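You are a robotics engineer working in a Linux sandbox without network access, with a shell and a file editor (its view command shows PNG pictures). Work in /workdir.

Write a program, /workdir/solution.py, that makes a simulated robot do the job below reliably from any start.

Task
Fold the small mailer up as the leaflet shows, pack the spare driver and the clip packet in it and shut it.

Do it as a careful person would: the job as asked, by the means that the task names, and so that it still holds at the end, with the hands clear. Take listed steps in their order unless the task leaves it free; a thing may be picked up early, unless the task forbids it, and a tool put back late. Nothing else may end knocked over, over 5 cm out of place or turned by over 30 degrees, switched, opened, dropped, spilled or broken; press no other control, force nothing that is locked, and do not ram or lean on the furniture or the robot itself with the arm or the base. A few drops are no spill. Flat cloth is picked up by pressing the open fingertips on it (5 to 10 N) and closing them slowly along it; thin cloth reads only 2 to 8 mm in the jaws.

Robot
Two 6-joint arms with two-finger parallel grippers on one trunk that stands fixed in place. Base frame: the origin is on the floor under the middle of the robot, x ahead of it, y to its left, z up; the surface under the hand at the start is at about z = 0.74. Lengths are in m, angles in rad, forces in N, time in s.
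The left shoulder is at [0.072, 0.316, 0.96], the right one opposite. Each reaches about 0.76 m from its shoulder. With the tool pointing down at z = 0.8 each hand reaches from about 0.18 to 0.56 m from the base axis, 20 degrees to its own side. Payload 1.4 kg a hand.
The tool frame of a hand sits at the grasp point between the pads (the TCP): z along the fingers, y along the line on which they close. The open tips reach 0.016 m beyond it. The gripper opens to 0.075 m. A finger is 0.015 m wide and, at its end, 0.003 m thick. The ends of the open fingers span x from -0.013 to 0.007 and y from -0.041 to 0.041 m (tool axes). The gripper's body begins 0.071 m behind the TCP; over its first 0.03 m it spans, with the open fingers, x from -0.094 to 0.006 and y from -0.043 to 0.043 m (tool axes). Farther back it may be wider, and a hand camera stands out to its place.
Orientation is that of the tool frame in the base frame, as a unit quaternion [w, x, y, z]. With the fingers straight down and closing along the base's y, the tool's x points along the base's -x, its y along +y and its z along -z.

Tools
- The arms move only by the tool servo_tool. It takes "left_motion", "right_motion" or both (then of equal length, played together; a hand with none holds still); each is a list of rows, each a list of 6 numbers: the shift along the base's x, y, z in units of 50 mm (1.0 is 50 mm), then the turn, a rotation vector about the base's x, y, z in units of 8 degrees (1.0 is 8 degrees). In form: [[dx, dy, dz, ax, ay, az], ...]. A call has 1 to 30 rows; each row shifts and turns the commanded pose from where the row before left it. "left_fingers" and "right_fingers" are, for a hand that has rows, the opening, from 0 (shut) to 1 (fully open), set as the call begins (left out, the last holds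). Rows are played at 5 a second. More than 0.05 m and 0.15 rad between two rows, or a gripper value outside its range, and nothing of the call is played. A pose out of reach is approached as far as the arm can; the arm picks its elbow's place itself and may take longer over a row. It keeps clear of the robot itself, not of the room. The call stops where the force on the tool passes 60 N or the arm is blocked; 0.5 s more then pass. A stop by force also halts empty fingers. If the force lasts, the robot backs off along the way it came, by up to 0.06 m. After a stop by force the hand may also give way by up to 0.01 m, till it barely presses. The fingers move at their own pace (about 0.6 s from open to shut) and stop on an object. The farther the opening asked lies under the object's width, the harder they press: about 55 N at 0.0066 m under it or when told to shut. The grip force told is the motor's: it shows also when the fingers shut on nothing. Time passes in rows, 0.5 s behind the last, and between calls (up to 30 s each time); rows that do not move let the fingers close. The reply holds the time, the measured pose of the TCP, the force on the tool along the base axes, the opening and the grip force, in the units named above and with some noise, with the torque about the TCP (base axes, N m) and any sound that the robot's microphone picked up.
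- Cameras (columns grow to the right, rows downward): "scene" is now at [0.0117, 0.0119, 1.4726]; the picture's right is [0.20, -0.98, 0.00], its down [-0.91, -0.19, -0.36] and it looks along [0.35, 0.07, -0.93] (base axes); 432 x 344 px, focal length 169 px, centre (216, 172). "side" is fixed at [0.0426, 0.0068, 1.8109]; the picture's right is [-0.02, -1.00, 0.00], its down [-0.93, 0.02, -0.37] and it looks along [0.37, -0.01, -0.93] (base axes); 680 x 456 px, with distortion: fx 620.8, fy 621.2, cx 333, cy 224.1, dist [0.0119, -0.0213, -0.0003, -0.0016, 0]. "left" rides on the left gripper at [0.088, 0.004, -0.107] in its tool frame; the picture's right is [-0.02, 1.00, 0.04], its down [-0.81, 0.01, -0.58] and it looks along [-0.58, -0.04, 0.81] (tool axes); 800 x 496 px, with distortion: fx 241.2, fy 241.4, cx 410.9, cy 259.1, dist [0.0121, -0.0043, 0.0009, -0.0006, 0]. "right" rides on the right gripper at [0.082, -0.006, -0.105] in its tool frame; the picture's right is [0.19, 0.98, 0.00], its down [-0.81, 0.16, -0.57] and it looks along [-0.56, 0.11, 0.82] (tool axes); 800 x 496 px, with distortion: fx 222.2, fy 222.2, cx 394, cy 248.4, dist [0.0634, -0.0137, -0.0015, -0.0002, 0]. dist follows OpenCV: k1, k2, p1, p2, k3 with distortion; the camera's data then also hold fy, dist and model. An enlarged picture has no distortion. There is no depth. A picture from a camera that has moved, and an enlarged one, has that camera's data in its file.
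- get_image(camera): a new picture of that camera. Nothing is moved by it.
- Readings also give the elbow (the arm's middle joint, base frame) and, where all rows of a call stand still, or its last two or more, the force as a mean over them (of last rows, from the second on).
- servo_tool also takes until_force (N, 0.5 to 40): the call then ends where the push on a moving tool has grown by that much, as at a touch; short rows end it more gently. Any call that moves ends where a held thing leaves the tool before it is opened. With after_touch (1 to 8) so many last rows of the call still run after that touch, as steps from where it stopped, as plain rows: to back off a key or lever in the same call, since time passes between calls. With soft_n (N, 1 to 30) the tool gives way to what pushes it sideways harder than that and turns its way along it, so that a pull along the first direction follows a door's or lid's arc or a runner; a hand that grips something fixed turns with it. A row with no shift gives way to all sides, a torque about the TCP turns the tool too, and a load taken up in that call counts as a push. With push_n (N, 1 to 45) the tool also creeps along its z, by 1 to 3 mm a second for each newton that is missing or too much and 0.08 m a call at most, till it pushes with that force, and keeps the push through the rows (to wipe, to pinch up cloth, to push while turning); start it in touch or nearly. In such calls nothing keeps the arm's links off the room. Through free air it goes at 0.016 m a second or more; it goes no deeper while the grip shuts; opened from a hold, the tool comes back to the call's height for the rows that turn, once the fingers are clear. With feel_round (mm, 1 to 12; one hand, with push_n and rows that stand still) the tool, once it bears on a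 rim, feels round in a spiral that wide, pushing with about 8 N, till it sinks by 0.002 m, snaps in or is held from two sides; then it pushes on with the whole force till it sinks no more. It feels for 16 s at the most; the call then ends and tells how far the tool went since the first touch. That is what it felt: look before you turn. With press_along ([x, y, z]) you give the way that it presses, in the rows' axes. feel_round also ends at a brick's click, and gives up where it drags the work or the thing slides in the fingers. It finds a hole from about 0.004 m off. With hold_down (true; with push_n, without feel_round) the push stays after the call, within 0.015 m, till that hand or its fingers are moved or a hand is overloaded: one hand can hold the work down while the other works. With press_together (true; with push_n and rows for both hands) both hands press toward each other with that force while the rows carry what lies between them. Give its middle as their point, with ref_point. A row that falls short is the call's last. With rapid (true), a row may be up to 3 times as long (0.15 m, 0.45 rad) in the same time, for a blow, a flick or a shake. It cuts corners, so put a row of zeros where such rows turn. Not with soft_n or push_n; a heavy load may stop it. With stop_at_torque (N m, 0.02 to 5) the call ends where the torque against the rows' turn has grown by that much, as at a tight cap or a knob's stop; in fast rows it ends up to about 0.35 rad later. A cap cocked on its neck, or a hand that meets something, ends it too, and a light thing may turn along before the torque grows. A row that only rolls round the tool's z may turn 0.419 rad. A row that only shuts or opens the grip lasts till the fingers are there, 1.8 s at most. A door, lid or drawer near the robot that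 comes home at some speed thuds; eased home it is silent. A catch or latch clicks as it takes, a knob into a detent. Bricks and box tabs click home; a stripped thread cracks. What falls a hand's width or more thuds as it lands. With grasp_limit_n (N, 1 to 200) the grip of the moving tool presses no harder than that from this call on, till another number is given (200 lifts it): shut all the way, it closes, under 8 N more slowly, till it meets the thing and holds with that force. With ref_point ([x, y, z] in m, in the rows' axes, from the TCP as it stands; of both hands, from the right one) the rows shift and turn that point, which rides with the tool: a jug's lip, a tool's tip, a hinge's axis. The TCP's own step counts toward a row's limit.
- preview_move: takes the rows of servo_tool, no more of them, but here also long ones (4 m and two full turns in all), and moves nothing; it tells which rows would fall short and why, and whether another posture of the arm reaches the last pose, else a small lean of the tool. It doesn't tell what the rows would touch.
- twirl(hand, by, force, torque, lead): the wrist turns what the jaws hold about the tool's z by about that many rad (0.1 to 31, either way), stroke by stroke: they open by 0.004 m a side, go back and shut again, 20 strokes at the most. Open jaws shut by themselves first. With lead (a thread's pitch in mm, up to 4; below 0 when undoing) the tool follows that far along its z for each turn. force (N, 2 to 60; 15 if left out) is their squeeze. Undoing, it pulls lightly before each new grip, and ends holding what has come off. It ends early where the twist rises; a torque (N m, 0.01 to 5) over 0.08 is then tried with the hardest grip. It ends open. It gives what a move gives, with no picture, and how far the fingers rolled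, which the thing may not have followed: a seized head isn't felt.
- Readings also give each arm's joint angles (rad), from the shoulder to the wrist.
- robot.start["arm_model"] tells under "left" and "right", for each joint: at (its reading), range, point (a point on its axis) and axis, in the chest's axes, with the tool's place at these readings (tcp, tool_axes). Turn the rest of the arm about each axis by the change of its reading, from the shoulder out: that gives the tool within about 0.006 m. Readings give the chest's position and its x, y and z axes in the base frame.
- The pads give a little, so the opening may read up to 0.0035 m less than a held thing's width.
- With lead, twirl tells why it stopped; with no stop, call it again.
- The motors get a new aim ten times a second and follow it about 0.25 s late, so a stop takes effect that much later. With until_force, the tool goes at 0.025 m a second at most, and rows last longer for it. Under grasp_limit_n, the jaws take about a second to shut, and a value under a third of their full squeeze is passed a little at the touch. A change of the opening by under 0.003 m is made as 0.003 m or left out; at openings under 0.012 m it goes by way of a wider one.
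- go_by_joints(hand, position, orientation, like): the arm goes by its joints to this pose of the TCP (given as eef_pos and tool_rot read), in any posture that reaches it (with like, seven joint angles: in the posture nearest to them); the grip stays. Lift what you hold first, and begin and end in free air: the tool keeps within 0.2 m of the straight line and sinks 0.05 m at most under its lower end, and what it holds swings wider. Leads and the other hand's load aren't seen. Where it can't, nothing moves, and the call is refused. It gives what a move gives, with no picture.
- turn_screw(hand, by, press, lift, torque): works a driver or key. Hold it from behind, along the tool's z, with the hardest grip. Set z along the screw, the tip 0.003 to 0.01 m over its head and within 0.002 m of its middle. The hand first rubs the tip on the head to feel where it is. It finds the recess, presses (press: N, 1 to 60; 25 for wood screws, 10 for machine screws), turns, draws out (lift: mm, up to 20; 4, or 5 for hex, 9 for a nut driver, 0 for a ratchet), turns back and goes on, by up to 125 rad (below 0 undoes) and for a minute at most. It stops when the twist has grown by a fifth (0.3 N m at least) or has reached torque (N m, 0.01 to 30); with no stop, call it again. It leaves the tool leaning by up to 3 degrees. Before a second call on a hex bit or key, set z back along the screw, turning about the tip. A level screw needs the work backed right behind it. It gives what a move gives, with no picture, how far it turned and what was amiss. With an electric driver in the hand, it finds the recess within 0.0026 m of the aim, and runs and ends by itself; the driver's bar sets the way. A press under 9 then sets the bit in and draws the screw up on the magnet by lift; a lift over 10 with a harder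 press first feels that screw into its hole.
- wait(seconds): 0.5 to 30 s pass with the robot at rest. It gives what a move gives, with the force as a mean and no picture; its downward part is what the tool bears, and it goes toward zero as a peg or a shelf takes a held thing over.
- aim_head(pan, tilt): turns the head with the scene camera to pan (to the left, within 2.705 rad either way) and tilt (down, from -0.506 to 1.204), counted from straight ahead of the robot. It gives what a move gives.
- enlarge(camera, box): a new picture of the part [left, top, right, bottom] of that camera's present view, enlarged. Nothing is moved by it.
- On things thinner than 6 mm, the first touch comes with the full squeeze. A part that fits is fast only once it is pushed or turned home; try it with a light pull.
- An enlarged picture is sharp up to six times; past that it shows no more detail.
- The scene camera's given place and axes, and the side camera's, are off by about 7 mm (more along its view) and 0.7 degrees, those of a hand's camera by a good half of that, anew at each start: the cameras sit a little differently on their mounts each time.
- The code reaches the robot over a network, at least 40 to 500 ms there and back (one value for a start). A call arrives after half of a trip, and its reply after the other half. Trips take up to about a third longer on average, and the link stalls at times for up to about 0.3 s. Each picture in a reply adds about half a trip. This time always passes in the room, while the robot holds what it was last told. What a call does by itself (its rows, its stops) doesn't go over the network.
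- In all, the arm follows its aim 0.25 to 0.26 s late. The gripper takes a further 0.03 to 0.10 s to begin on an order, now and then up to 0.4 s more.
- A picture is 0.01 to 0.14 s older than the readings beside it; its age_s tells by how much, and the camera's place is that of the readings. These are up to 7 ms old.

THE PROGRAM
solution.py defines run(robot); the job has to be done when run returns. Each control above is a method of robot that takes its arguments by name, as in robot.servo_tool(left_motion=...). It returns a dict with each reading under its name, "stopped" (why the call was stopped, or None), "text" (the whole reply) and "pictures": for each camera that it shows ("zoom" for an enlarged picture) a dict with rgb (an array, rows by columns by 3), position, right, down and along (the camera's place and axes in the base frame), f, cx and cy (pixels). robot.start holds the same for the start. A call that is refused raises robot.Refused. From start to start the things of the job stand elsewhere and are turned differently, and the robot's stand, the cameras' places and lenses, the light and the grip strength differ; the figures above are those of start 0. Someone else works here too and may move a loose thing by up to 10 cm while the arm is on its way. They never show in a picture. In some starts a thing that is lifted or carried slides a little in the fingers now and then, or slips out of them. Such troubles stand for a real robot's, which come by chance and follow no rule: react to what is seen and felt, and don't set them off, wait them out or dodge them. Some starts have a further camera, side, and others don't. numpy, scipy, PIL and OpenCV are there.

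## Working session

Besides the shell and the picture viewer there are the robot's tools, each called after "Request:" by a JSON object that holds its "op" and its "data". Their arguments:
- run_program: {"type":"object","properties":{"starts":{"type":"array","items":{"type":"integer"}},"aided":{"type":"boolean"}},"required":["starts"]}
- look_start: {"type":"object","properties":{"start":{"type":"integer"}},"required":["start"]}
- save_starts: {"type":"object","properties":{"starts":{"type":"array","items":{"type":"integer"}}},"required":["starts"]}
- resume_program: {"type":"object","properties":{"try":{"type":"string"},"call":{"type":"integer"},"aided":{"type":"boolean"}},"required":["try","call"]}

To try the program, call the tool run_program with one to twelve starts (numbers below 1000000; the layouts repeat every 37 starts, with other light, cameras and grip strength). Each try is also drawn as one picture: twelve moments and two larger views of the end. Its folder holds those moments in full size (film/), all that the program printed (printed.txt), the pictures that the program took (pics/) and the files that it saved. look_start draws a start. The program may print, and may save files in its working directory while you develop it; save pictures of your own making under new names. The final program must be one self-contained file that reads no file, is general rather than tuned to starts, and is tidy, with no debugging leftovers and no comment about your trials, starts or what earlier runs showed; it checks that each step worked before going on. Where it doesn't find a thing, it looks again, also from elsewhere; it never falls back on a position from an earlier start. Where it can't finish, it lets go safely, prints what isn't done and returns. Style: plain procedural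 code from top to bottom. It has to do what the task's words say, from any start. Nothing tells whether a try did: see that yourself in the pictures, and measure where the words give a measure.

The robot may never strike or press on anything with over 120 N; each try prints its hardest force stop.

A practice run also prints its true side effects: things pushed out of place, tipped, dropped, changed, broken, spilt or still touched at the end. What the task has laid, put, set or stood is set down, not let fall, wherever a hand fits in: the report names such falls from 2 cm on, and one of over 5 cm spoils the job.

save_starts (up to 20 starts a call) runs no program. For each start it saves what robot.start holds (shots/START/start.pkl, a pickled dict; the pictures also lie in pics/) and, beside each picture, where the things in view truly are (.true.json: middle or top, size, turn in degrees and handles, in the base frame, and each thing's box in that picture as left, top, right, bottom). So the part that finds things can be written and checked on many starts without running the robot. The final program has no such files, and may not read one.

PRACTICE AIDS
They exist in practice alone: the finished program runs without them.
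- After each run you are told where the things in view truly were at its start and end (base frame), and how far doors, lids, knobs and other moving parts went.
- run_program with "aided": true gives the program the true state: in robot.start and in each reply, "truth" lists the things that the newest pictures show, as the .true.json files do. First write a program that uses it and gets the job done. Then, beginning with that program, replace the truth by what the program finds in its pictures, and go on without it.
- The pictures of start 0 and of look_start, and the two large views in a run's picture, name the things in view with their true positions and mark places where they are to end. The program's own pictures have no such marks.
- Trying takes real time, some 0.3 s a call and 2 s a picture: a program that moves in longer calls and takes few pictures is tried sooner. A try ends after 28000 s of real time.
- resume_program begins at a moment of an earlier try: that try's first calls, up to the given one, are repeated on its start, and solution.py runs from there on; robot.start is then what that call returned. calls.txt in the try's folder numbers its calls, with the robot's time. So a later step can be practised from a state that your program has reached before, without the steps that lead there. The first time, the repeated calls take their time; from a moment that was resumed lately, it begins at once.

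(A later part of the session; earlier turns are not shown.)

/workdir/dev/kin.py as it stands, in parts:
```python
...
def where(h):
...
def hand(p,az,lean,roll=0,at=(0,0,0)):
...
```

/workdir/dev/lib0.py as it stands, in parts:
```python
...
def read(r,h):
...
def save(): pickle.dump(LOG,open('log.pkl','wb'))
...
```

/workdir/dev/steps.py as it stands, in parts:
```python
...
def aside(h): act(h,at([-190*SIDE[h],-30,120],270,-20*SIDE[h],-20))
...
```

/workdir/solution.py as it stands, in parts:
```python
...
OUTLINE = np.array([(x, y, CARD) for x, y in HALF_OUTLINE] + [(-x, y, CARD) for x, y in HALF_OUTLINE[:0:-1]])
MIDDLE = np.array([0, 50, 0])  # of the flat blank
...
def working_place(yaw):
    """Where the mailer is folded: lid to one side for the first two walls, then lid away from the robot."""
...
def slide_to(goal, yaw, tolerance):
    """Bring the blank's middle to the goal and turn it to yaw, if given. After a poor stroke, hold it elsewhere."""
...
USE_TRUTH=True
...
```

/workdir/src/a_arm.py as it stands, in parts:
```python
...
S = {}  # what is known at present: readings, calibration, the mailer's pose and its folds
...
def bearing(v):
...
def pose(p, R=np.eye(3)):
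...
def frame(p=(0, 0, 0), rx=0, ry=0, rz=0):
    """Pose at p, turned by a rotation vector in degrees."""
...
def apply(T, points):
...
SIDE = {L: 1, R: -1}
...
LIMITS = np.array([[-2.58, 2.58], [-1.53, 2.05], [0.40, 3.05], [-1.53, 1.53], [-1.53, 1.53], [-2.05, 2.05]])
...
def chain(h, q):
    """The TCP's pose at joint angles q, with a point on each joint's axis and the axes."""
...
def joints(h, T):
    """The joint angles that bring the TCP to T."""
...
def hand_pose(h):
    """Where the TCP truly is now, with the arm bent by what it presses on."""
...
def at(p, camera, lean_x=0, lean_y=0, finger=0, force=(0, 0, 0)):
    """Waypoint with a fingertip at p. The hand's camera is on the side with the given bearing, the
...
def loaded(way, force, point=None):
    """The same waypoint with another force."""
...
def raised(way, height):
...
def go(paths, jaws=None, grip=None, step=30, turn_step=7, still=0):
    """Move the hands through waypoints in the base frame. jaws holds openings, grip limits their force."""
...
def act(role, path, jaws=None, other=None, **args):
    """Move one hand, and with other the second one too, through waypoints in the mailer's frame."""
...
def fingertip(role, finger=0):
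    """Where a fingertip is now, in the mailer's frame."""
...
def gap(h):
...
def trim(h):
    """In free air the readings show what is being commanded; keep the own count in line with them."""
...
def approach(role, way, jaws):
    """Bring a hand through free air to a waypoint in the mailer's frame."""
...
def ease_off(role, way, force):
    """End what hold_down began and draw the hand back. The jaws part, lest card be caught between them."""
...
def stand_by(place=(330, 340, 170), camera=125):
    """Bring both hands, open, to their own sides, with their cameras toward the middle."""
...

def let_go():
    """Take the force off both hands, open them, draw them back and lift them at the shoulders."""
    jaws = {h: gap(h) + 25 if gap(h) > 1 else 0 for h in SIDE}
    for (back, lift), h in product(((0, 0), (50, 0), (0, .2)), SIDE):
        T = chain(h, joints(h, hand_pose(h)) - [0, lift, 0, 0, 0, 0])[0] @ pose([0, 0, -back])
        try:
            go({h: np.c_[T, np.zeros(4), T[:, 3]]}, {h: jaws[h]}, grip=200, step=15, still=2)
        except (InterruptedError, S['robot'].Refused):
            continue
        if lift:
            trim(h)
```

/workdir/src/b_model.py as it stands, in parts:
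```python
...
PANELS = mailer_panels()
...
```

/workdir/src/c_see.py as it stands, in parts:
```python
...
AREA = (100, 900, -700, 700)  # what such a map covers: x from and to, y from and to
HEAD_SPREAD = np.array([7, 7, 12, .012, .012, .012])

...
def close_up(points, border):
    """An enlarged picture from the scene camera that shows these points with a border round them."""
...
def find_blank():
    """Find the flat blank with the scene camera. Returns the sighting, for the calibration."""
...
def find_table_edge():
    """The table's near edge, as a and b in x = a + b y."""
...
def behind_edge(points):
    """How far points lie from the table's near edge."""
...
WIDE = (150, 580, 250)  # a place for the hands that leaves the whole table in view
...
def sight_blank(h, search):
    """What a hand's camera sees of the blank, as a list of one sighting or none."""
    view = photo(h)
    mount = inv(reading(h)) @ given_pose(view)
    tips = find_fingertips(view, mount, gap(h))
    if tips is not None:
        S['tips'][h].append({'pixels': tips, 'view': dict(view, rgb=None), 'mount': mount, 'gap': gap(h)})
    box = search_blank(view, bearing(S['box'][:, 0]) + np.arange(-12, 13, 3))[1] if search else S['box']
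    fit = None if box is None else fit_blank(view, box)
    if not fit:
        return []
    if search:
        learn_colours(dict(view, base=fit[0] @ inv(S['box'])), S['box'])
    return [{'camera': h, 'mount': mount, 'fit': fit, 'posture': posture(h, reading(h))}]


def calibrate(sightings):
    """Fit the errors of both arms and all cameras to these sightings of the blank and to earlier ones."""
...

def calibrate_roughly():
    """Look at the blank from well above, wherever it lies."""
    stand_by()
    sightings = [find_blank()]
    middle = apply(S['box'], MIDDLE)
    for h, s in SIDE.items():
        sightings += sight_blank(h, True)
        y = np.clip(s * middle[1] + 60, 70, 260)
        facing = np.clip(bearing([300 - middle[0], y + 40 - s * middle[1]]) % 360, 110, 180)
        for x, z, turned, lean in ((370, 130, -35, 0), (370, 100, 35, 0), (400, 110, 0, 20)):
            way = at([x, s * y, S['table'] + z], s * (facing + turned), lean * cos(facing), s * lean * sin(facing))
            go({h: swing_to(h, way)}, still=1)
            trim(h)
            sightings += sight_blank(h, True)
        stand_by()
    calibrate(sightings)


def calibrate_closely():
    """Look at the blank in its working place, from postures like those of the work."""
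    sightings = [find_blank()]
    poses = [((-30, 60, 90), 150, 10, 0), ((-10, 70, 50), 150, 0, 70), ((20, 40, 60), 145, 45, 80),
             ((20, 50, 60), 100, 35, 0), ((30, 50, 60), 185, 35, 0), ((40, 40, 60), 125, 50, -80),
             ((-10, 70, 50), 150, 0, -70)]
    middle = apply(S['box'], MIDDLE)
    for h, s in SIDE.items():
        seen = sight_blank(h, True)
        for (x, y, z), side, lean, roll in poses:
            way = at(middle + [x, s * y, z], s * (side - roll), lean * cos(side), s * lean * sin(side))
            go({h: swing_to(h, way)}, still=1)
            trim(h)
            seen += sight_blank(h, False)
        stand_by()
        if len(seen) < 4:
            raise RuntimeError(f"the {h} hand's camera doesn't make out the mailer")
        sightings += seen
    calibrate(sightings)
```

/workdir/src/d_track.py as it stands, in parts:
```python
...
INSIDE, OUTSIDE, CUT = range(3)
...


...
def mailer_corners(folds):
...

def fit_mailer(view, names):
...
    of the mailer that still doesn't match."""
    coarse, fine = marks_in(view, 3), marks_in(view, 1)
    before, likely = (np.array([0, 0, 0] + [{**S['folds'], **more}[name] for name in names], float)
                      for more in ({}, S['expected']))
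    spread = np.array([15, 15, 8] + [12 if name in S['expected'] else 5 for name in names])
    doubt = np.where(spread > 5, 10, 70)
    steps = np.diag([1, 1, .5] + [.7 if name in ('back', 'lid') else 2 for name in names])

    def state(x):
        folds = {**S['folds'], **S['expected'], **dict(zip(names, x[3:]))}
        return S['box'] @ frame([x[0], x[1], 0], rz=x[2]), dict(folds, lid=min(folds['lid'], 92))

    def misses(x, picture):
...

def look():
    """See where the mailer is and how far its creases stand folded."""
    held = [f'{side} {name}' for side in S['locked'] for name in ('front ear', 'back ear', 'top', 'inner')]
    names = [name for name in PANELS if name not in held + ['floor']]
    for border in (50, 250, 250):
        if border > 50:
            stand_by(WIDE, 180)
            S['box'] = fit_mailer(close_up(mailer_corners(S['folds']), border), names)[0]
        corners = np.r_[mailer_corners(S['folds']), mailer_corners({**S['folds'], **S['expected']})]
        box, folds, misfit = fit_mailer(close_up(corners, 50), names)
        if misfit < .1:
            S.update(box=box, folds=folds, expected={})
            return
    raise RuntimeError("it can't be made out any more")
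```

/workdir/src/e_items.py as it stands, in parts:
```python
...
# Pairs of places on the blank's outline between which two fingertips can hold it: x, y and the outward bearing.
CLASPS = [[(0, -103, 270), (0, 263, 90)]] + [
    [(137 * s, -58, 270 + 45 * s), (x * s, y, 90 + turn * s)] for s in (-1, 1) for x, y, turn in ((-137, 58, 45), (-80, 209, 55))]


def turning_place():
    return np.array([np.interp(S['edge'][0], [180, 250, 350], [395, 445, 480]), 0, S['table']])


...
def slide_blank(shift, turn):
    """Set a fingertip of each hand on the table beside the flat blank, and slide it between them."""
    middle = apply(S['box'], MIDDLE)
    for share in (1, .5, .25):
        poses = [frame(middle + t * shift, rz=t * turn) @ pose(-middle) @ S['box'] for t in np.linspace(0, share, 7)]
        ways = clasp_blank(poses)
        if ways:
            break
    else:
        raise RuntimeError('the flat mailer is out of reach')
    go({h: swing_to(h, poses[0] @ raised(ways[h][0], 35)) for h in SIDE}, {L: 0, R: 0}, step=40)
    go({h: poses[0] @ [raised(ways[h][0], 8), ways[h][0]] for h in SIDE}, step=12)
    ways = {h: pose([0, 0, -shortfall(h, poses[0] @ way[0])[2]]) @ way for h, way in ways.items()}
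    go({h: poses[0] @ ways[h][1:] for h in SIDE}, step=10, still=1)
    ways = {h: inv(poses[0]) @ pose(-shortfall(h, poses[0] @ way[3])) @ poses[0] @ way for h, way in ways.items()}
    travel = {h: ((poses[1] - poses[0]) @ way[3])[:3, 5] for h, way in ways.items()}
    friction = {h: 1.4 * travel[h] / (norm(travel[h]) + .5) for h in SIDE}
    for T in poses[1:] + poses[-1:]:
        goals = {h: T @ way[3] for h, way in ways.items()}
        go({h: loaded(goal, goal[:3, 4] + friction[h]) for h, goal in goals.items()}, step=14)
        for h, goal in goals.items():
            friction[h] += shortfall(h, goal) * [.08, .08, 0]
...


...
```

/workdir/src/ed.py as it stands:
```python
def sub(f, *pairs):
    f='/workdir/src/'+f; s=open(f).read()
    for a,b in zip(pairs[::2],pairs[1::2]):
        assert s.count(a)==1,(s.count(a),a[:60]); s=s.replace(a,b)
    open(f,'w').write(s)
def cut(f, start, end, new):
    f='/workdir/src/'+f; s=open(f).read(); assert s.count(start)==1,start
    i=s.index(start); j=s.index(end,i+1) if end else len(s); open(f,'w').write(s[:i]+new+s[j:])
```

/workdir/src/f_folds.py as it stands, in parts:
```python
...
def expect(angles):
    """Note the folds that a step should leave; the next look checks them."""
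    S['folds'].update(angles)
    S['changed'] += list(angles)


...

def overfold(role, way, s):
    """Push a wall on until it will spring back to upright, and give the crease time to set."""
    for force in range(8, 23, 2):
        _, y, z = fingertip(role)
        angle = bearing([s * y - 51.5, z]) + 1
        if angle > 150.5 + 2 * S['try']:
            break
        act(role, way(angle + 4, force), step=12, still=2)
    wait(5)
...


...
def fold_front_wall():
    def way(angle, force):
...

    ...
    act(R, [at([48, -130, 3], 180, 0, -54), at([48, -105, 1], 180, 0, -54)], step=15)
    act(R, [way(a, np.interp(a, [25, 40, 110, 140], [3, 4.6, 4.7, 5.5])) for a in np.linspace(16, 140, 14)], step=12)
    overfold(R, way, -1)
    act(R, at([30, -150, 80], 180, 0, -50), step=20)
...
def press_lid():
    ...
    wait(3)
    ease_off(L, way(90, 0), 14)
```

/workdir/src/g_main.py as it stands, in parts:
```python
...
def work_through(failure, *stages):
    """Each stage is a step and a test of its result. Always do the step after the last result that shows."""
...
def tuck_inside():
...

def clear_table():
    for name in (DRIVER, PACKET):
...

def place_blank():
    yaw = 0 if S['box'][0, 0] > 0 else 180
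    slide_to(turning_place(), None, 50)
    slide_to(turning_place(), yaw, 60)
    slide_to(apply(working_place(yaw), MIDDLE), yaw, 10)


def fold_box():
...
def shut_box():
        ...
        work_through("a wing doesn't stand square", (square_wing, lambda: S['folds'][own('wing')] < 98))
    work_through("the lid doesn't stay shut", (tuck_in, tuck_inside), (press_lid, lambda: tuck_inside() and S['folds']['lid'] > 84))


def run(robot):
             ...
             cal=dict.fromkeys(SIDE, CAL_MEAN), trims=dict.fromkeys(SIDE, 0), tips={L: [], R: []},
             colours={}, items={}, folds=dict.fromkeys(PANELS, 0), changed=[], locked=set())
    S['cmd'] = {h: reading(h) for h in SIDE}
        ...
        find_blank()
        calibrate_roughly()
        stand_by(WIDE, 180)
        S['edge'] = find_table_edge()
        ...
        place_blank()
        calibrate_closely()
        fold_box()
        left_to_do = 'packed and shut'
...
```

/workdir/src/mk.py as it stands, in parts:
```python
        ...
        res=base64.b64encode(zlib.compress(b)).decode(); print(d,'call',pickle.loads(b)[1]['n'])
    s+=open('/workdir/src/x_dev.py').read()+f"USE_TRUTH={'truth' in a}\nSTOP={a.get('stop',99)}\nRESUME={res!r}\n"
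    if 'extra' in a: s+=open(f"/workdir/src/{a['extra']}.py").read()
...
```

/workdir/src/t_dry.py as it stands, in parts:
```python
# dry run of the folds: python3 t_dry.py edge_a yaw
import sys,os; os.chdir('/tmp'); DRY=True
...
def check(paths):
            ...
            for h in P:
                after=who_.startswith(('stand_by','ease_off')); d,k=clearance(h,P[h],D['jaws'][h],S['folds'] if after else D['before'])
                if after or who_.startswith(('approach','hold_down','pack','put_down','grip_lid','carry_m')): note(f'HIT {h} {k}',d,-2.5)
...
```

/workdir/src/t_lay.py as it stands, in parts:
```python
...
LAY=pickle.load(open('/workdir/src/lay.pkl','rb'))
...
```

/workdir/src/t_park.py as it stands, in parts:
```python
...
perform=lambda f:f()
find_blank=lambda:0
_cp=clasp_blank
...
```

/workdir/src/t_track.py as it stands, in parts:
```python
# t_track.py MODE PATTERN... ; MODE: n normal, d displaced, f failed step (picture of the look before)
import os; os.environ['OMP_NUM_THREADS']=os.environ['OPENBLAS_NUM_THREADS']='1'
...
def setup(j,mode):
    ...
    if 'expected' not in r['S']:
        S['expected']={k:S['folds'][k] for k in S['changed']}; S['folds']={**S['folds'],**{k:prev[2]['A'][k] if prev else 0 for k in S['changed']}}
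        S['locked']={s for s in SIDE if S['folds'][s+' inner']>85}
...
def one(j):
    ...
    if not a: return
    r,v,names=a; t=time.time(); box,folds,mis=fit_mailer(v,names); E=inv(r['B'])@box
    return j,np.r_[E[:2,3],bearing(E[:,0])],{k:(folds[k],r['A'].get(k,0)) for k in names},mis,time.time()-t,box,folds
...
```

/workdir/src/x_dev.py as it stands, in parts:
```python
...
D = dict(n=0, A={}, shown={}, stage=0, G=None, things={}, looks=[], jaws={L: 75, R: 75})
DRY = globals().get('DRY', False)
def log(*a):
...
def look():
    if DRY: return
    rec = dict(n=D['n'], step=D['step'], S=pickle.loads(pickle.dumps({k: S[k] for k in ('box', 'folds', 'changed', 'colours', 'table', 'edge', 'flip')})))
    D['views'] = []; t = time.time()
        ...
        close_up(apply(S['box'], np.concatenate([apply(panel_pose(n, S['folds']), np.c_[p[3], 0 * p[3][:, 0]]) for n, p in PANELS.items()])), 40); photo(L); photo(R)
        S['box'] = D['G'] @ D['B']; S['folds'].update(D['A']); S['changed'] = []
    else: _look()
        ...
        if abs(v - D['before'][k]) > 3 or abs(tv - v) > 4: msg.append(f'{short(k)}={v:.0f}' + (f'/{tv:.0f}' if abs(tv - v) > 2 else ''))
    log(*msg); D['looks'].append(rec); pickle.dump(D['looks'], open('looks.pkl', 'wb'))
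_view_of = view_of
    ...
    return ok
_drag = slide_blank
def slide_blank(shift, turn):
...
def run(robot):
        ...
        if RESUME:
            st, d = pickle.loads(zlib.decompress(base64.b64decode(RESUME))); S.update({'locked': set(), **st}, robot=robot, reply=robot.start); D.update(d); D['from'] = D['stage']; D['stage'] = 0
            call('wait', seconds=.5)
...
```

View /workdir/v/a.png

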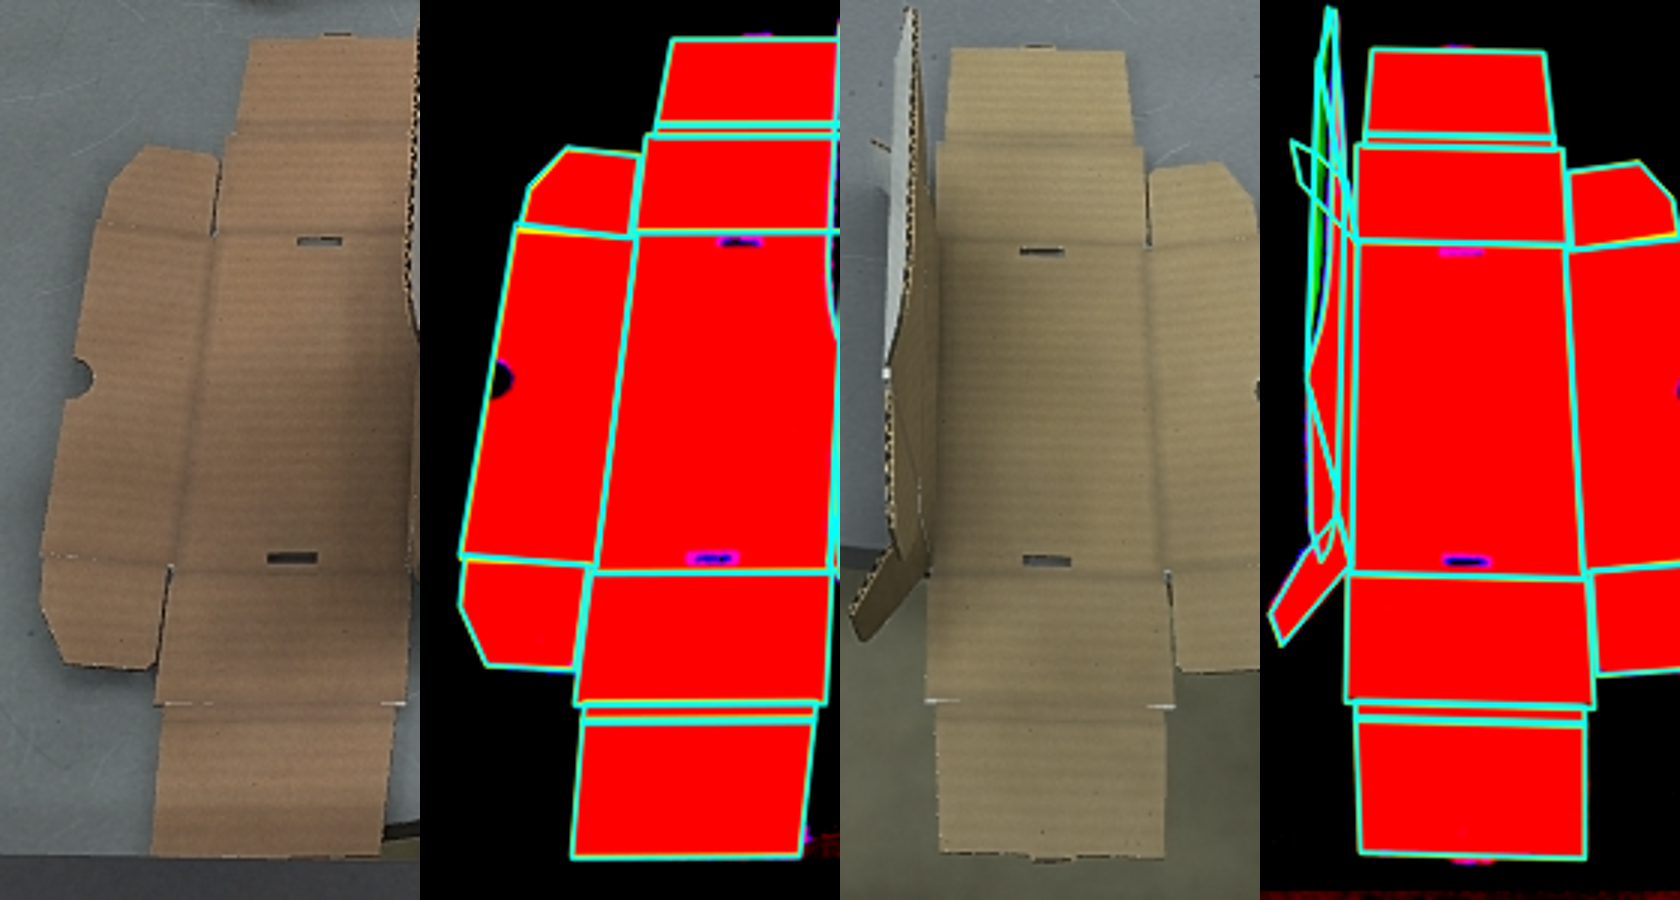

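```bash
cd /workdir; cat > /tmp/e.py <<'E'
exec(open('/workdir/src/ed.py').read())
sub('d_track.py',
'''def fit_mailer(view, names):
    """The pose and the folds, of which the named ones are free, that match a picture best, and the share
    of the mailer that still doesn't match."""
''','''def fit_mailer(view):
    """The pose and the folds that match a picture best, and the share of the mailer that still doesn't match.
    Creases stay flat until they are worked on, and those of a locked side stay as they are."""
    held = [f'{side} {name}' for side in S['locked'] for name in ('front ear', 'back ear', 'outer', 'top', 'inner')]
    names = [name for name in PANELS if (S['folds'][name] or name in S['expected']) and name not in held]
''',
'''+ [12 if name in S['expected'] else 5 for name in names])''','''+ [12 if name in S['expected'] else 5 for name in names])''')
s=open('/workdir/src/d_track.py').read(); s=s[:s.index('def look():')]+'''def look():
    """See where the mailer is and how its creases stand. If it isn't where it should be, look farther round."""
    for attempt in range(4):
        corners = np.r_[mailer_corners(S['folds']), mailer_corners({**S['folds'], **S['expected']})]
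        box, folds, misfit = fit_mailer(close_up(corners, 50))
        if misfit < .08 + .04 * (len(S['locked']) + attempt) and norm(box[:3, 3] - S['box'][:3, 3]) < 40:
            S.update(box=box, folds=folds, expected={})
            return
        stand_by(WIDE, 180)
        S['box'] = fit_mailer(close_up(corners, 280))[0]
    raise RuntimeError("it can't be made out any more")
'''; open('/workdir/src/d_track.py','w').write(s)
sub('f_folds.py','''    S['folds'].update(angles)
    S['changed'] += list(angles)
''','''    S['expected'].update(angles)
''')
sub('g_main.py',"changed=[]","expected={}")
sub('t_track.py','fit_mailer(v,names)','fit_mailer(v)',"{k:prev[2]['A'][k] if prev else 0 for k in S['changed']}}","{k:prev[2]['A'][k] if prev else 0 for k in S['changed']}}; S['folds']={k:a*(abs(a)>2) for k,a in S['folds'].items()}")
sub('x_dev.py',"    if DRY: return\n    rec","    if DRY: S['folds'].update(S['expected']); S['expected'] = {}; return\n    rec","'changed', 'colours'","'expected', 'locked', 'colours'","S['changed'] = []","S['expected'] = {}",
"{'locked': set(), **st}","{'locked': set(), 'expected': {}, **st}",
"    log(*msg); D['looks']","    if len(D['views']) > 1 and not USE_TRUTH: msg.append(f\"views {len(D['views'])}\")\n    log(*msg); D['looks']",
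"_drag = slide_blank","_edge = find_table_edge\ndef find_table_edge():\n    e = _edge(); log('- edge %.0f %.2f' % e); return e\n_drag = slide_blank")
sub('t_dry.py',"changed=[]","expected={}","S['folds'] if after","{**S['folds'],**S['expected']} if after")
cut('a_arm.py','def let_go():',None,'') if 0 else None
s=open('/workdir/src/a_arm.py').read(); s=s[:s.index('def let_go():')]+'''def let_go():
    """Take the force off both hands, open them, draw them back, lift them over the lid and swing them aside."""
    jaws = {h: gap(h) + 25 if gap(h) > 1 else 6 for h in SIDE}
    for (back, lift, swing), h in product(((0, 0, 0), (80, 0, 0), (0, 1, 0), (0, 1, 1)), SIDE):
        q = joints(h, hand_pose(h) @ pose([0, 0, -back]))
        q[1] -= lift * np.clip((S['table'] + 300 - hand_pose(h)[2, 3]) / 450, 0, .6)
        q[0] -= swing * SIDE[h] * min(SIDE[h] * q[0], 0)
        T = chain(h, np.clip(q, *LIMITS.T))[0]
        try:
            go({h: np.c_[T, np.zeros(4), T[:, 3]]}, {h: jaws[h]}, grip=200, step=15 + 20 * swing, still=2)
        except (InterruptedError, S['robot'].Refused):
            continue
        if swing:
            trim(h)
'''; open('/workdir/src/a_arm.py','w').write(s)
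E
python3 /tmp/e.py; cat dev/m.sh dev/b.sh; grep -n -E 'drag|slide_blank' runs/079_start36/log.txt | cut -c1-150 | tail -42
```

```text
# m.sh RUN START FROM TO: moves without the routine ones
bash /workdir/dev/s.sh $1 $2 $3 $4 | grep -v "stand_by\|ease_off\|let_go\|approach+\|hold_down+[34]${X:+\|$X}" | sed 's/g0.0//g' | cut -c1-${W:-130}
# b.sh RUN START: brief summary on few lines
cd /workdir; f=runs/$(printf %03d $1)_start$2/log.txt
echo "[$2]" $(grep "^- drag" $f | sed 's/- drag from //; s/ by.*//') 
grep '^[=!]\|^# end\|Error' $f | grep -v 'let_go+\|heard: click' | sed -E 's/moved\(-?[0-2] -?[0-2] -?[0-2]\) ?//; s/^= //; s/approached as far as the arm can//; s/; the commanded.*//' | cut -c1-${W:-130} | tr '\n' '|'; echo
55:- drag from (481 3 127) by (-1 -3 52)
56:. 69 slide_blank+10 l(151 -71 35)e(1 -0 1)F(3 4 0)g0.0 r(-150 73 37)e(-1 2 0)F(2 3 1)g0.0 box(2 -6 0 0)
57:. 70 slide_blank+11 l(154 -69 -2)e(4 1 -1)F(-0 -1 2)g0.0 r(-150 77 1)e(-1 6 -0)F(-2 -2 5)g0.0 box(2 -6 0 0)
58:. 71 slide_blank+13 l(129 -56 -2)e(-8 2 0)F(2 -0 2)g0.0 r(-131 63 1)e(6 5 -0)F(-1 1 5)g0.0 box(1 2 -2 0)
59:. 72 slide_blank+19 l(132 -52 -1)e(-5 -7 1)F(-1 -5 1)g0.0 r(-128 53 2)e(4 -0 1)F(-0 4 3)g0.0 box(2 -0 0 0)
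60:. 73 slide_blank+19 l(139 -39 -1)e(-5 -4 1)F(-1 -5 3)g0.0 r(-126 41 3)e(6 -3 2)F(-0 2 3)g0.0 box(3 0 5 0)
61:. 74 slide_blank+19 l(144 -28 -1)e(-5 -4 1)F(-2 -5 1)g0.0 r(-125 32 3)e(6 -2 2)F(0 5 2)g0.0 box(6 2 10 0)
62:. 75 slide_blank+19 l(150 -15 -1)e(-4 -3 1)F(-2 -4 2)g0.0 r(-123 24 3)e(6 -1 2)F(1 3 3)g0.0 box(8 4 14 0)
63:. 76 slide_blank+19 l(156 -0 -2)e(-2 -0 1)F(-1 -3 3)g0.0 r(-124 16 3)e(3 1 2)F(-3 -4 3)g0.0 box(9 7 18 0)
64:. 77 slide_blank+19 l(159 12 -1)e(-2 -1 1)F(-2 -5 5)g0.0 r(-125 9 2)e(-1 3 1)F(3 8 5)g0.0 box(10 9 22 0)
65:. 78 slide_blank+19 l(160 12 -1)e(-1 -1 1)F(-1 -2 2)g0.0 r(-123 7 2)e(1 1 1)F(3 9 4)g0.0 box(10 8 22 0)
66:. 79 slide_blank+23 l(180 8 30)e(1 2 -3)F(-1 1 -1)g0.0 r(-141 12 31)e(0 0 -5)F(-4 -8 -1)g0.0 box(10 8 22 0)
69:- drag from (478 -12 148) by (2 12 32)
70:. 83 slide_blank+10 l(151 -72 35)e(1 -1 2)F(3 1 1)g0.0 r(-152 73 40)e(-2 2 2)F(-2 -2 -1)g0.0 box(-0 -7 0 0)
71:. 84 slide_blank+11 l(156 -71 -2)e(6 0 -1)F(0 -1 6)g0.0 r(-148 76 1)e(2 5 -1)F(-0 -0 5)g0.0 box(-0 -7 0 0)
72:. 85 slide_blank+13 l(126 -60 -2)e(-11 -2 0)F(0 -0 3)g0.0 r(-133 62 2)e(4 4 1)F(-1 2 3)g0.0 box(-5 0 -3 0)
73:. 86 slide_blank+19 l(128 -57 -2)e(-1 -0 -0)F(2 -3 2)g0.0 r(-129 57 3)e(5 -2 1)F(1 6 5)g0.0 box(-4 -1 -2 0)
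74:. 87 slide_blank+19 l(128 -57 -2)e(-4 -3 0)F(-1 -3 2)g0.0 r(-128 55 3)e(6 0 0)F(1 4 3)g0.0 box(-4 -2 -1 0)
75:. 88 slide_blank+19 l(129 -55 -1)e(-5 -3 1)F(-1 -2 2)g0.0 r(-128 51 3)e(5 -0 0)F(2 4 3)g0.0 box(-4 -3 -0 0)
76:. 89 slide_blank+19 l(132 -51 -1)e(-5 -2 1)F(-1 -2 3)g0.0 r(-129 46 4)e(4 -1 1)F(-3 -2 2)g0.0 box(-3 -3 2 0)
77:. 90 slide_blank+19 l(135 -48 -1)e(-4 -1 1)F(-2 -1 2)g0.0 r(-128 43 3)e(5 -1 0)F(3 4 3)g0.0 box(-2 -3 3 0)
78:. 91 slide_blank+19 l(137 -44 -2)e(-4 -0 0)F(-1 -3 3)g0.0 r(-129 41 3)e(3 0 0)F(2 3 2)g0.0 box(-1 -3 5 0)
79:. 92 slide_blank+19 l(139 -42 -1)e(-2 2 1)F(-4 -2 1)g0.0 r(-130 40 3)e(3 -0 0)F(-0 0 3)g0.0 box(-1 -3 5 0)
80:. 93 slide_blank+23 l(159 -53 31)e(3 1 -2)F(0 0 -1)g0.0 r(-145 51 32)e(1 -0 -6)F(-5 -5 -2)g0.0 box(-2 -2 5 0)
83:- drag from (481 -19 152) by (-1 19 28)
```

```bash
cd /workdir; cat > /tmp/c.py <<'E'
exec(open('/workdir/src/t_lay.py').read())
print(*[f'{s}:{e[0]:.0f},{e[1]:.2f}' for s,(_,e,_) in LAY.items()])
E
python3 /tmp/c.py; ls runs/079_start36/pics/*scene.png | tail -1; cp $(ls runs/079_start36/pics/*scene.png | tail -1) /tmp/s.png; python3 -c "
from PIL import Image; Image.open('/tmp/s.png').resize((864,688)).save('/workdir/v/a.png')"; cat $(ls runs/079_start36/pics/*scene.json | tail -1) | tr -d ' \n' | cut -c1-400
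```

```text
0:252,-0.16 1:224,0.03 2:268,0.07 3:230,0.17 4:278,0.11 5:258,0.00 6:274,0.14 7:362,0.01 8:306,0.19 9:224,0.17 10:222,0.10 11:226,-0.06 12:340,0.17 13:258,0.26 14:344,0.13 15:266,0.08 16:344,-0.12 17:300,-0.25 18:290,0.25 19:280,0.01 20:290,-0.19 21:240,0.04 22:214,-0.13 23:206,0.01 24:248,-0.24 25:370,-0.23 26:288,-0.14 27:182,0.01 28:260,0.14 29:264,-0.04 30:226,-0.13 31:276,-0.08 32:204,-0.04 33:272,-0.11 34:262,0.02 35:320,-0.08 36:188,0.01
runs/079_start36/pics/116_scene.png
{"position":[0.0281,0.0001,1.4859],"right":[0.0002,-1.0,0.0],"down":[-0.8413,-0.0002,-0.5406],"along":[0.5406,0.0001,-0.8413],"f":172.2,"cx":216.0,"cy":172.0,"age_s":0.122}
```

View /workdir/v/a.png

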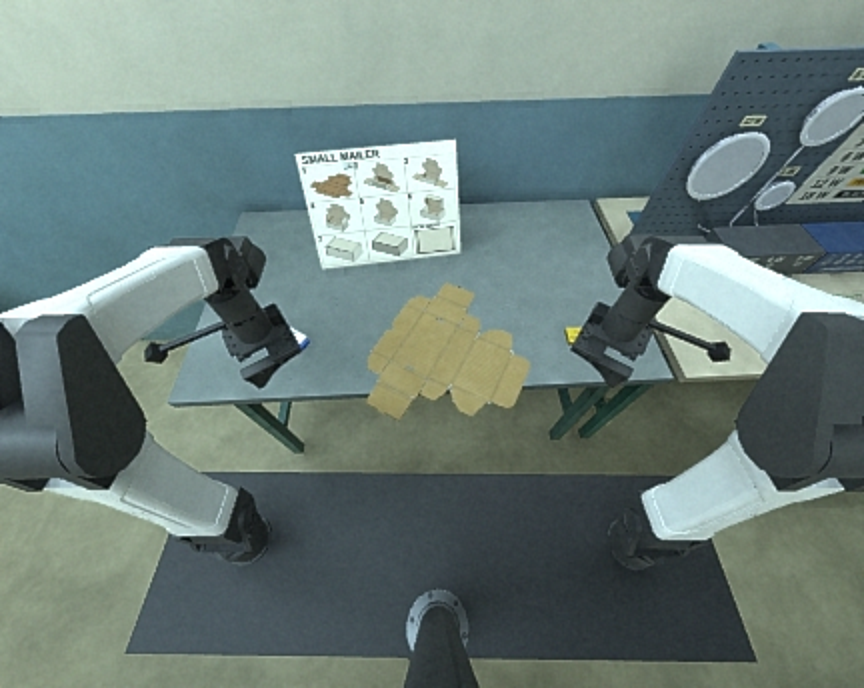

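```bash
cd /workdir; cat > /tmp/e.py <<'E'
exec(open('/workdir/src/ed.py').read())
sub('c_see.py',"0, .3)\n    score","0, .3) * np.where(a + b * y < CHEST, .3, 1)\n    score",
"HEAD_SPREAD =","CHEST = 198  # the robot's chest hides the table up to this x\nHEAD_SPREAD =")
sub('d_track.py',"CHEST = 200  # the robot's chest hides the table up to this x\n","")
sub('e_items.py','''CLASPS = [[(0, -103, 270), (0, 263, 90)]] + [
    [(137 * s, -58, 270 + 45 * s), (x * s, y, 90 + turn * s)] for s in (-1, 1) for x, y, turn in ((-137, 58, 45), (-80, 209, 55))]
''','''CLASPS = [[(0, -103, 270), (0, 263, 90)], [(0, -103, 270), (-80, 209, 145)], [(0, -103, 270), (80, 209, 35)],
          [(137, -58, 315), (-80, 209, 145)], [(-137, -58, 225), (80, 209, 35)],
          [(137, -58, 315), (-137, 58, 135)], [(-137, -58, 225), (137, 58, 45)]]
''',
"[180, 250, 350], [395, 445, 480]","[180, 250, 380], [395, 445, 505]",
'''    for share in (1, .5, .25):
        poses = [frame(middle + t * shift, rz=t * turn) @ pose(-middle) @ S['box'] for t in np.linspace(0, share, 7)]
''','''    for away, share in product((0, 80, -80), (1, .5, .25)):
        poses = [frame(middle + t * (shift + [away, 0, 0]), rz=t * turn) @ pose(-middle) @ S['box']
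                 for t in np.linspace(0, share, 7)]
''')
E
python3 /tmp/e.py; rm src/lay.pkl; python3 /tmp/c.py | tr ' ' '\n' | grep -E '^(2[2357]|3[26]):' | tr '\n' ' '; python3 src/t_park.py; bash dev/m.sh 79 2 1 400 | grep -A14 -m1 '> .*fold_front_wall'
```

```text
22:214,-0.13 23:206,0.01 25:370,-0.23 27:280,0.09 32:204,-0.04 36:378,-0.06 0 r0 s0 s0 s0 | 1 l0 s0 s0 s0 | 2 l0 s30 s10 s0 s0 | 3 l0 s0 s20 s0 s0 | 4 l0 s0 s10 s0 | 5 l0 r0 s10 s0 | 6 l20 s0 s10 s0 | 7 l0 r24 s20 s10 s0 | 8 l0 s10 s0 s0 | 9 l0 s0 s0 s0 | 10 l0 s0 s0 | 11 l0 r10 s0 s0 | 12 l10 s10 s30 s0 | 13 l10 s0 s0 s0 | 14 l20 s0 s0 | 15 l0 s0 s0 | 16 r0 s0 s30 s10 | 17 r30 s0 s0 s0 | 18 l30 s0 s0 s30 s0 | 19 l0 s0 s0 | 20 r10 s0 s0 | 21 l0 s0 | 22 r30 s0 s0 s0 s0 | 23 l0 s0 s0 | 24 r0 l10 s0 s0 | 25 r20 s10 s10 | 26 r0 s0 s10 s0 | 27 l0 r0 s10 s10 s0 | 28 l0 r0 s0 s0 s0 | 29 r10 l0 s0 s10 s0 s0 | 30 l0 r0 s10 s0 | 31 s0 s10 s0 s0 | 32 l20 s0 s0 | 33 l0 s0 s20 s0 | 34 l0 r0 s10 s0 | 35 r20 l0 s0 s10 | 36 l0 r30 s40 s0 | > 216 fold_front_wall flip 
218 fold_front_wall+8 r(26 4 51)e(1 1 1)F(1 1 0)
222 hold_down+5 r(15 13 3)e(0 -2 1)F(-2 -3 28)
224 fold_front_wall+11 l(-48 -111 -0)e(0 -6 -1)F(1 -0 2)
225 fold_front_wall+12 l(-49 -32 4)e(-1 -13 -27)F(2 -3 1) box(-0 16 -9 0) front=58
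227 overfold+9 l(-46 -81 33)e(2 -1 -2)F(3 2 1)g5.9 box(0 22 -13 0) front=41
228 fold_front_wall+14 l(-29 -150 77)e(1 -0 -3)F(-3 -0 -1)g5.9 box(0 22 -13 0)
229 fold_front_wall+16 r(17 24 4)e(2 9 2)F(-0 -0 1)g5.9 box(-1 18 -13 0)
230 fold_front_wall+17 r(23 6 32)e(-2 1 2)F(1 1 -0)g5.9 box(-1 18 -13 0)
231 fold_front_wall+18 r(189 161 138)e(-1 1 -2)F(2 0 0)g5.9 box(-1 18 -13 0)
= 235 fold_front_wall moved(-1 18 -13) front=41
> 235 fold_front_wall flip 1
237 fold_front_wall+8 r(24 4 52)e(-1 1 2)F(2 2 0)
241 hold_down+5 r(17 13 -0)e(2 -2 -2)F(1 0 28)
243 fold_front_wall+11 l(-47 -108 0)e(1 -3 -1)F(1 -1 -0)
```

```bash
cd /workdir; cat > /tmp/e.py <<'E'
exec(open('/workdir/src/ed.py').read())
sub('f_folds.py','''def overfold(role, way, s):''','''def wall_angle(role, s):
    """How far the front (s = -1) or back wall is folded, going by the fingertip that pushes it."""
    _, y, z = fingertip(role)
    return bearing([s * y - 51.5, z]) + 1


def overfold(role, way, s):''',
'''        _, y, z = fingertip(role)
        angle = bearing([s * y - 51.5, z]) + 1
        if angle > 150.5 + 2 * S['try']:
''','''        angle = wall_angle(role, s)
        if angle > 150.5 + 2 * S['try']:
''',
'''    act(R, [way(a, np.interp(a, [25, 40, 110, 140], [3, 4.6, 4.7, 5.5])) for a in np.linspace(16, 140, 14)], step=12)
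''','''    angle, force = 10, 3.5
    for _ in range(12):
        act(R, [way(angle + 9, force), way(angle + 18, force)], step=12)
        lag, angle = angle + 18 - wall_angle(R, -1), wall_angle(R, -1)
        force = np.clip(force + .12 * lag, 3, 10)
        if angle > 126:
            break
''',
'''    ease_off(L, way(90, 0), 14)
''','''    ease_off(L, way(90, 0), 14)


def edge_room():
    """How far the box stands from the table's edge."""
    return behind_edge(apply(S['box'], SOLIDS['floor'][2])).min()


def push_mailer():
    """Push the shut mailer farther onto the table with both fingertips of a hand."""
    way, distance = at([0, -61, 25], 260, -5, -35), min(30 - edge_room(), 45)
    approach(L, raised(pose([0, -25, 0]) @ way, 70), jaws=75)
    act(L, [pose([0, -25, 0]) @ way, pose([0, distance, 0]) @ loaded(way, [0, 1, 0])], step=10, still=1)
    act(L, [pose([0, -10, 0]) @ way, raised(way, 80)], step=20)
    S['box'] = S['box'] @ pose([0, distance, 0])
''')
sub('g_main.py','''lambda: tuck_inside() and S['folds']['lid'] > 84))
''','''is_shut))
    work_through("it stands at the table's edge", (push_mailer, lambda: edge_room() > 12))
''','''def clear_table():''','''def is_shut():
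    return tuck_inside() and S['folds']['lid'] > 84


def clear_table():''',
'''        place_blank()
        calibrate_closely()
''','''        calibrate_closely()
''' if 0 else '''        place_blank()
        calibrate_closely()
''')
E
python3 /tmp/e.py; python3 src/mk.py; python3 src/t_dry.py 400 0 | cut -c1-150
```

```text
start_tuck pry+17 {'LEAD': -125}
<lambda> carry_mailer+8 {'HIT left left wing': -25, 'HIT left lid': -25, 'HIT left tuck': -25}
roll_side lock_side+5 {'ARMS': 0}
roll_side lock_side+12 {'ARMS': -1}
roll_side lock_side+12 {'ARMS': -1}
roll_side lock_side+5 {'ARMS': 0}
roll_side lock_side+12 {'ARMS': -1}
roll_side lock_side+12 {'ARMS': -1}
<lambda> put_down+2 {'HIT right tuck': -5}
<lambda> put_down+3 {'HIT right tuck': -5}
<lambda> put_down+4 {'HIT right tuck': -3}
390 (np.float64(327.0310879784515), np.float64(51.0), 'raise_side') (np.float64(177.58301180687346), np.float64(126.72789123270263), 'fold_front_wall'
```

```bash
cd /workdir; cat > /tmp/e.py <<'E'
exec(open('/workdir/src/ed.py').read())
sub('c_see.py','''def calibrate_roughly():
    """Look at the blank from well above, wherever it lies."""
''','''def blank_has_stayed():
    before = S['box']
    find_blank()
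    return norm(apply(before, OUTLINE) - apply(S['box'], OUTLINE), axis=1).max() < 6


def calibrate_from(gather):
    """Calibrate with the sightings that gather gives, provided that nobody has moved the blank meanwhile."""
    for _ in range(3):
        sightings = gather()
        if blank_has_stayed() and sightings:
            return calibrate(sightings)
    raise RuntimeError("the hands' cameras don't make it out")


def sight_from_above():
    """Look at the blank from well above, wherever it lies."""
''',
'''        stand_by()
    calibrate(sightings)


def calibrate_closely():''','''        stand_by()
    return sightings


def sight_closely():''',
'''            raise RuntimeError(f"the {h} hand's camera doesn't make out the mailer")
        sightings += seen
    calibrate(sightings)
''','''            return []
        sightings += seen
    return sightings
''')
sub('g_main.py','''def place_blank():
    yaw''','''def place_blank():
    """Make room, bring the blank to its working place and look at it there."""
    clear_table()
    yaw''','''    slide_to(apply(working_place(yaw), MIDDLE), yaw, 10)
''','''    slide_to(apply(working_place(yaw), MIDDLE), yaw, 10)
    return sight_closely()
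''',"        calibrate_roughly()\n","        calibrate_from(sight_from_above)\n",'''        clear_table()
        place_blank()
        calibrate_closely()
''','''        calibrate_from(place_blank)
''')
sub('t_park.py',"find_blank=lambda:0","find_blank=clear_table=sight_closely=lambda:0")
E
python3 /tmp/e.py; python3 src/mk.py; python3 -m pyflakes solution.py 2>&1 | head -5
```

```text
python3.13: No module named pyflakes
```

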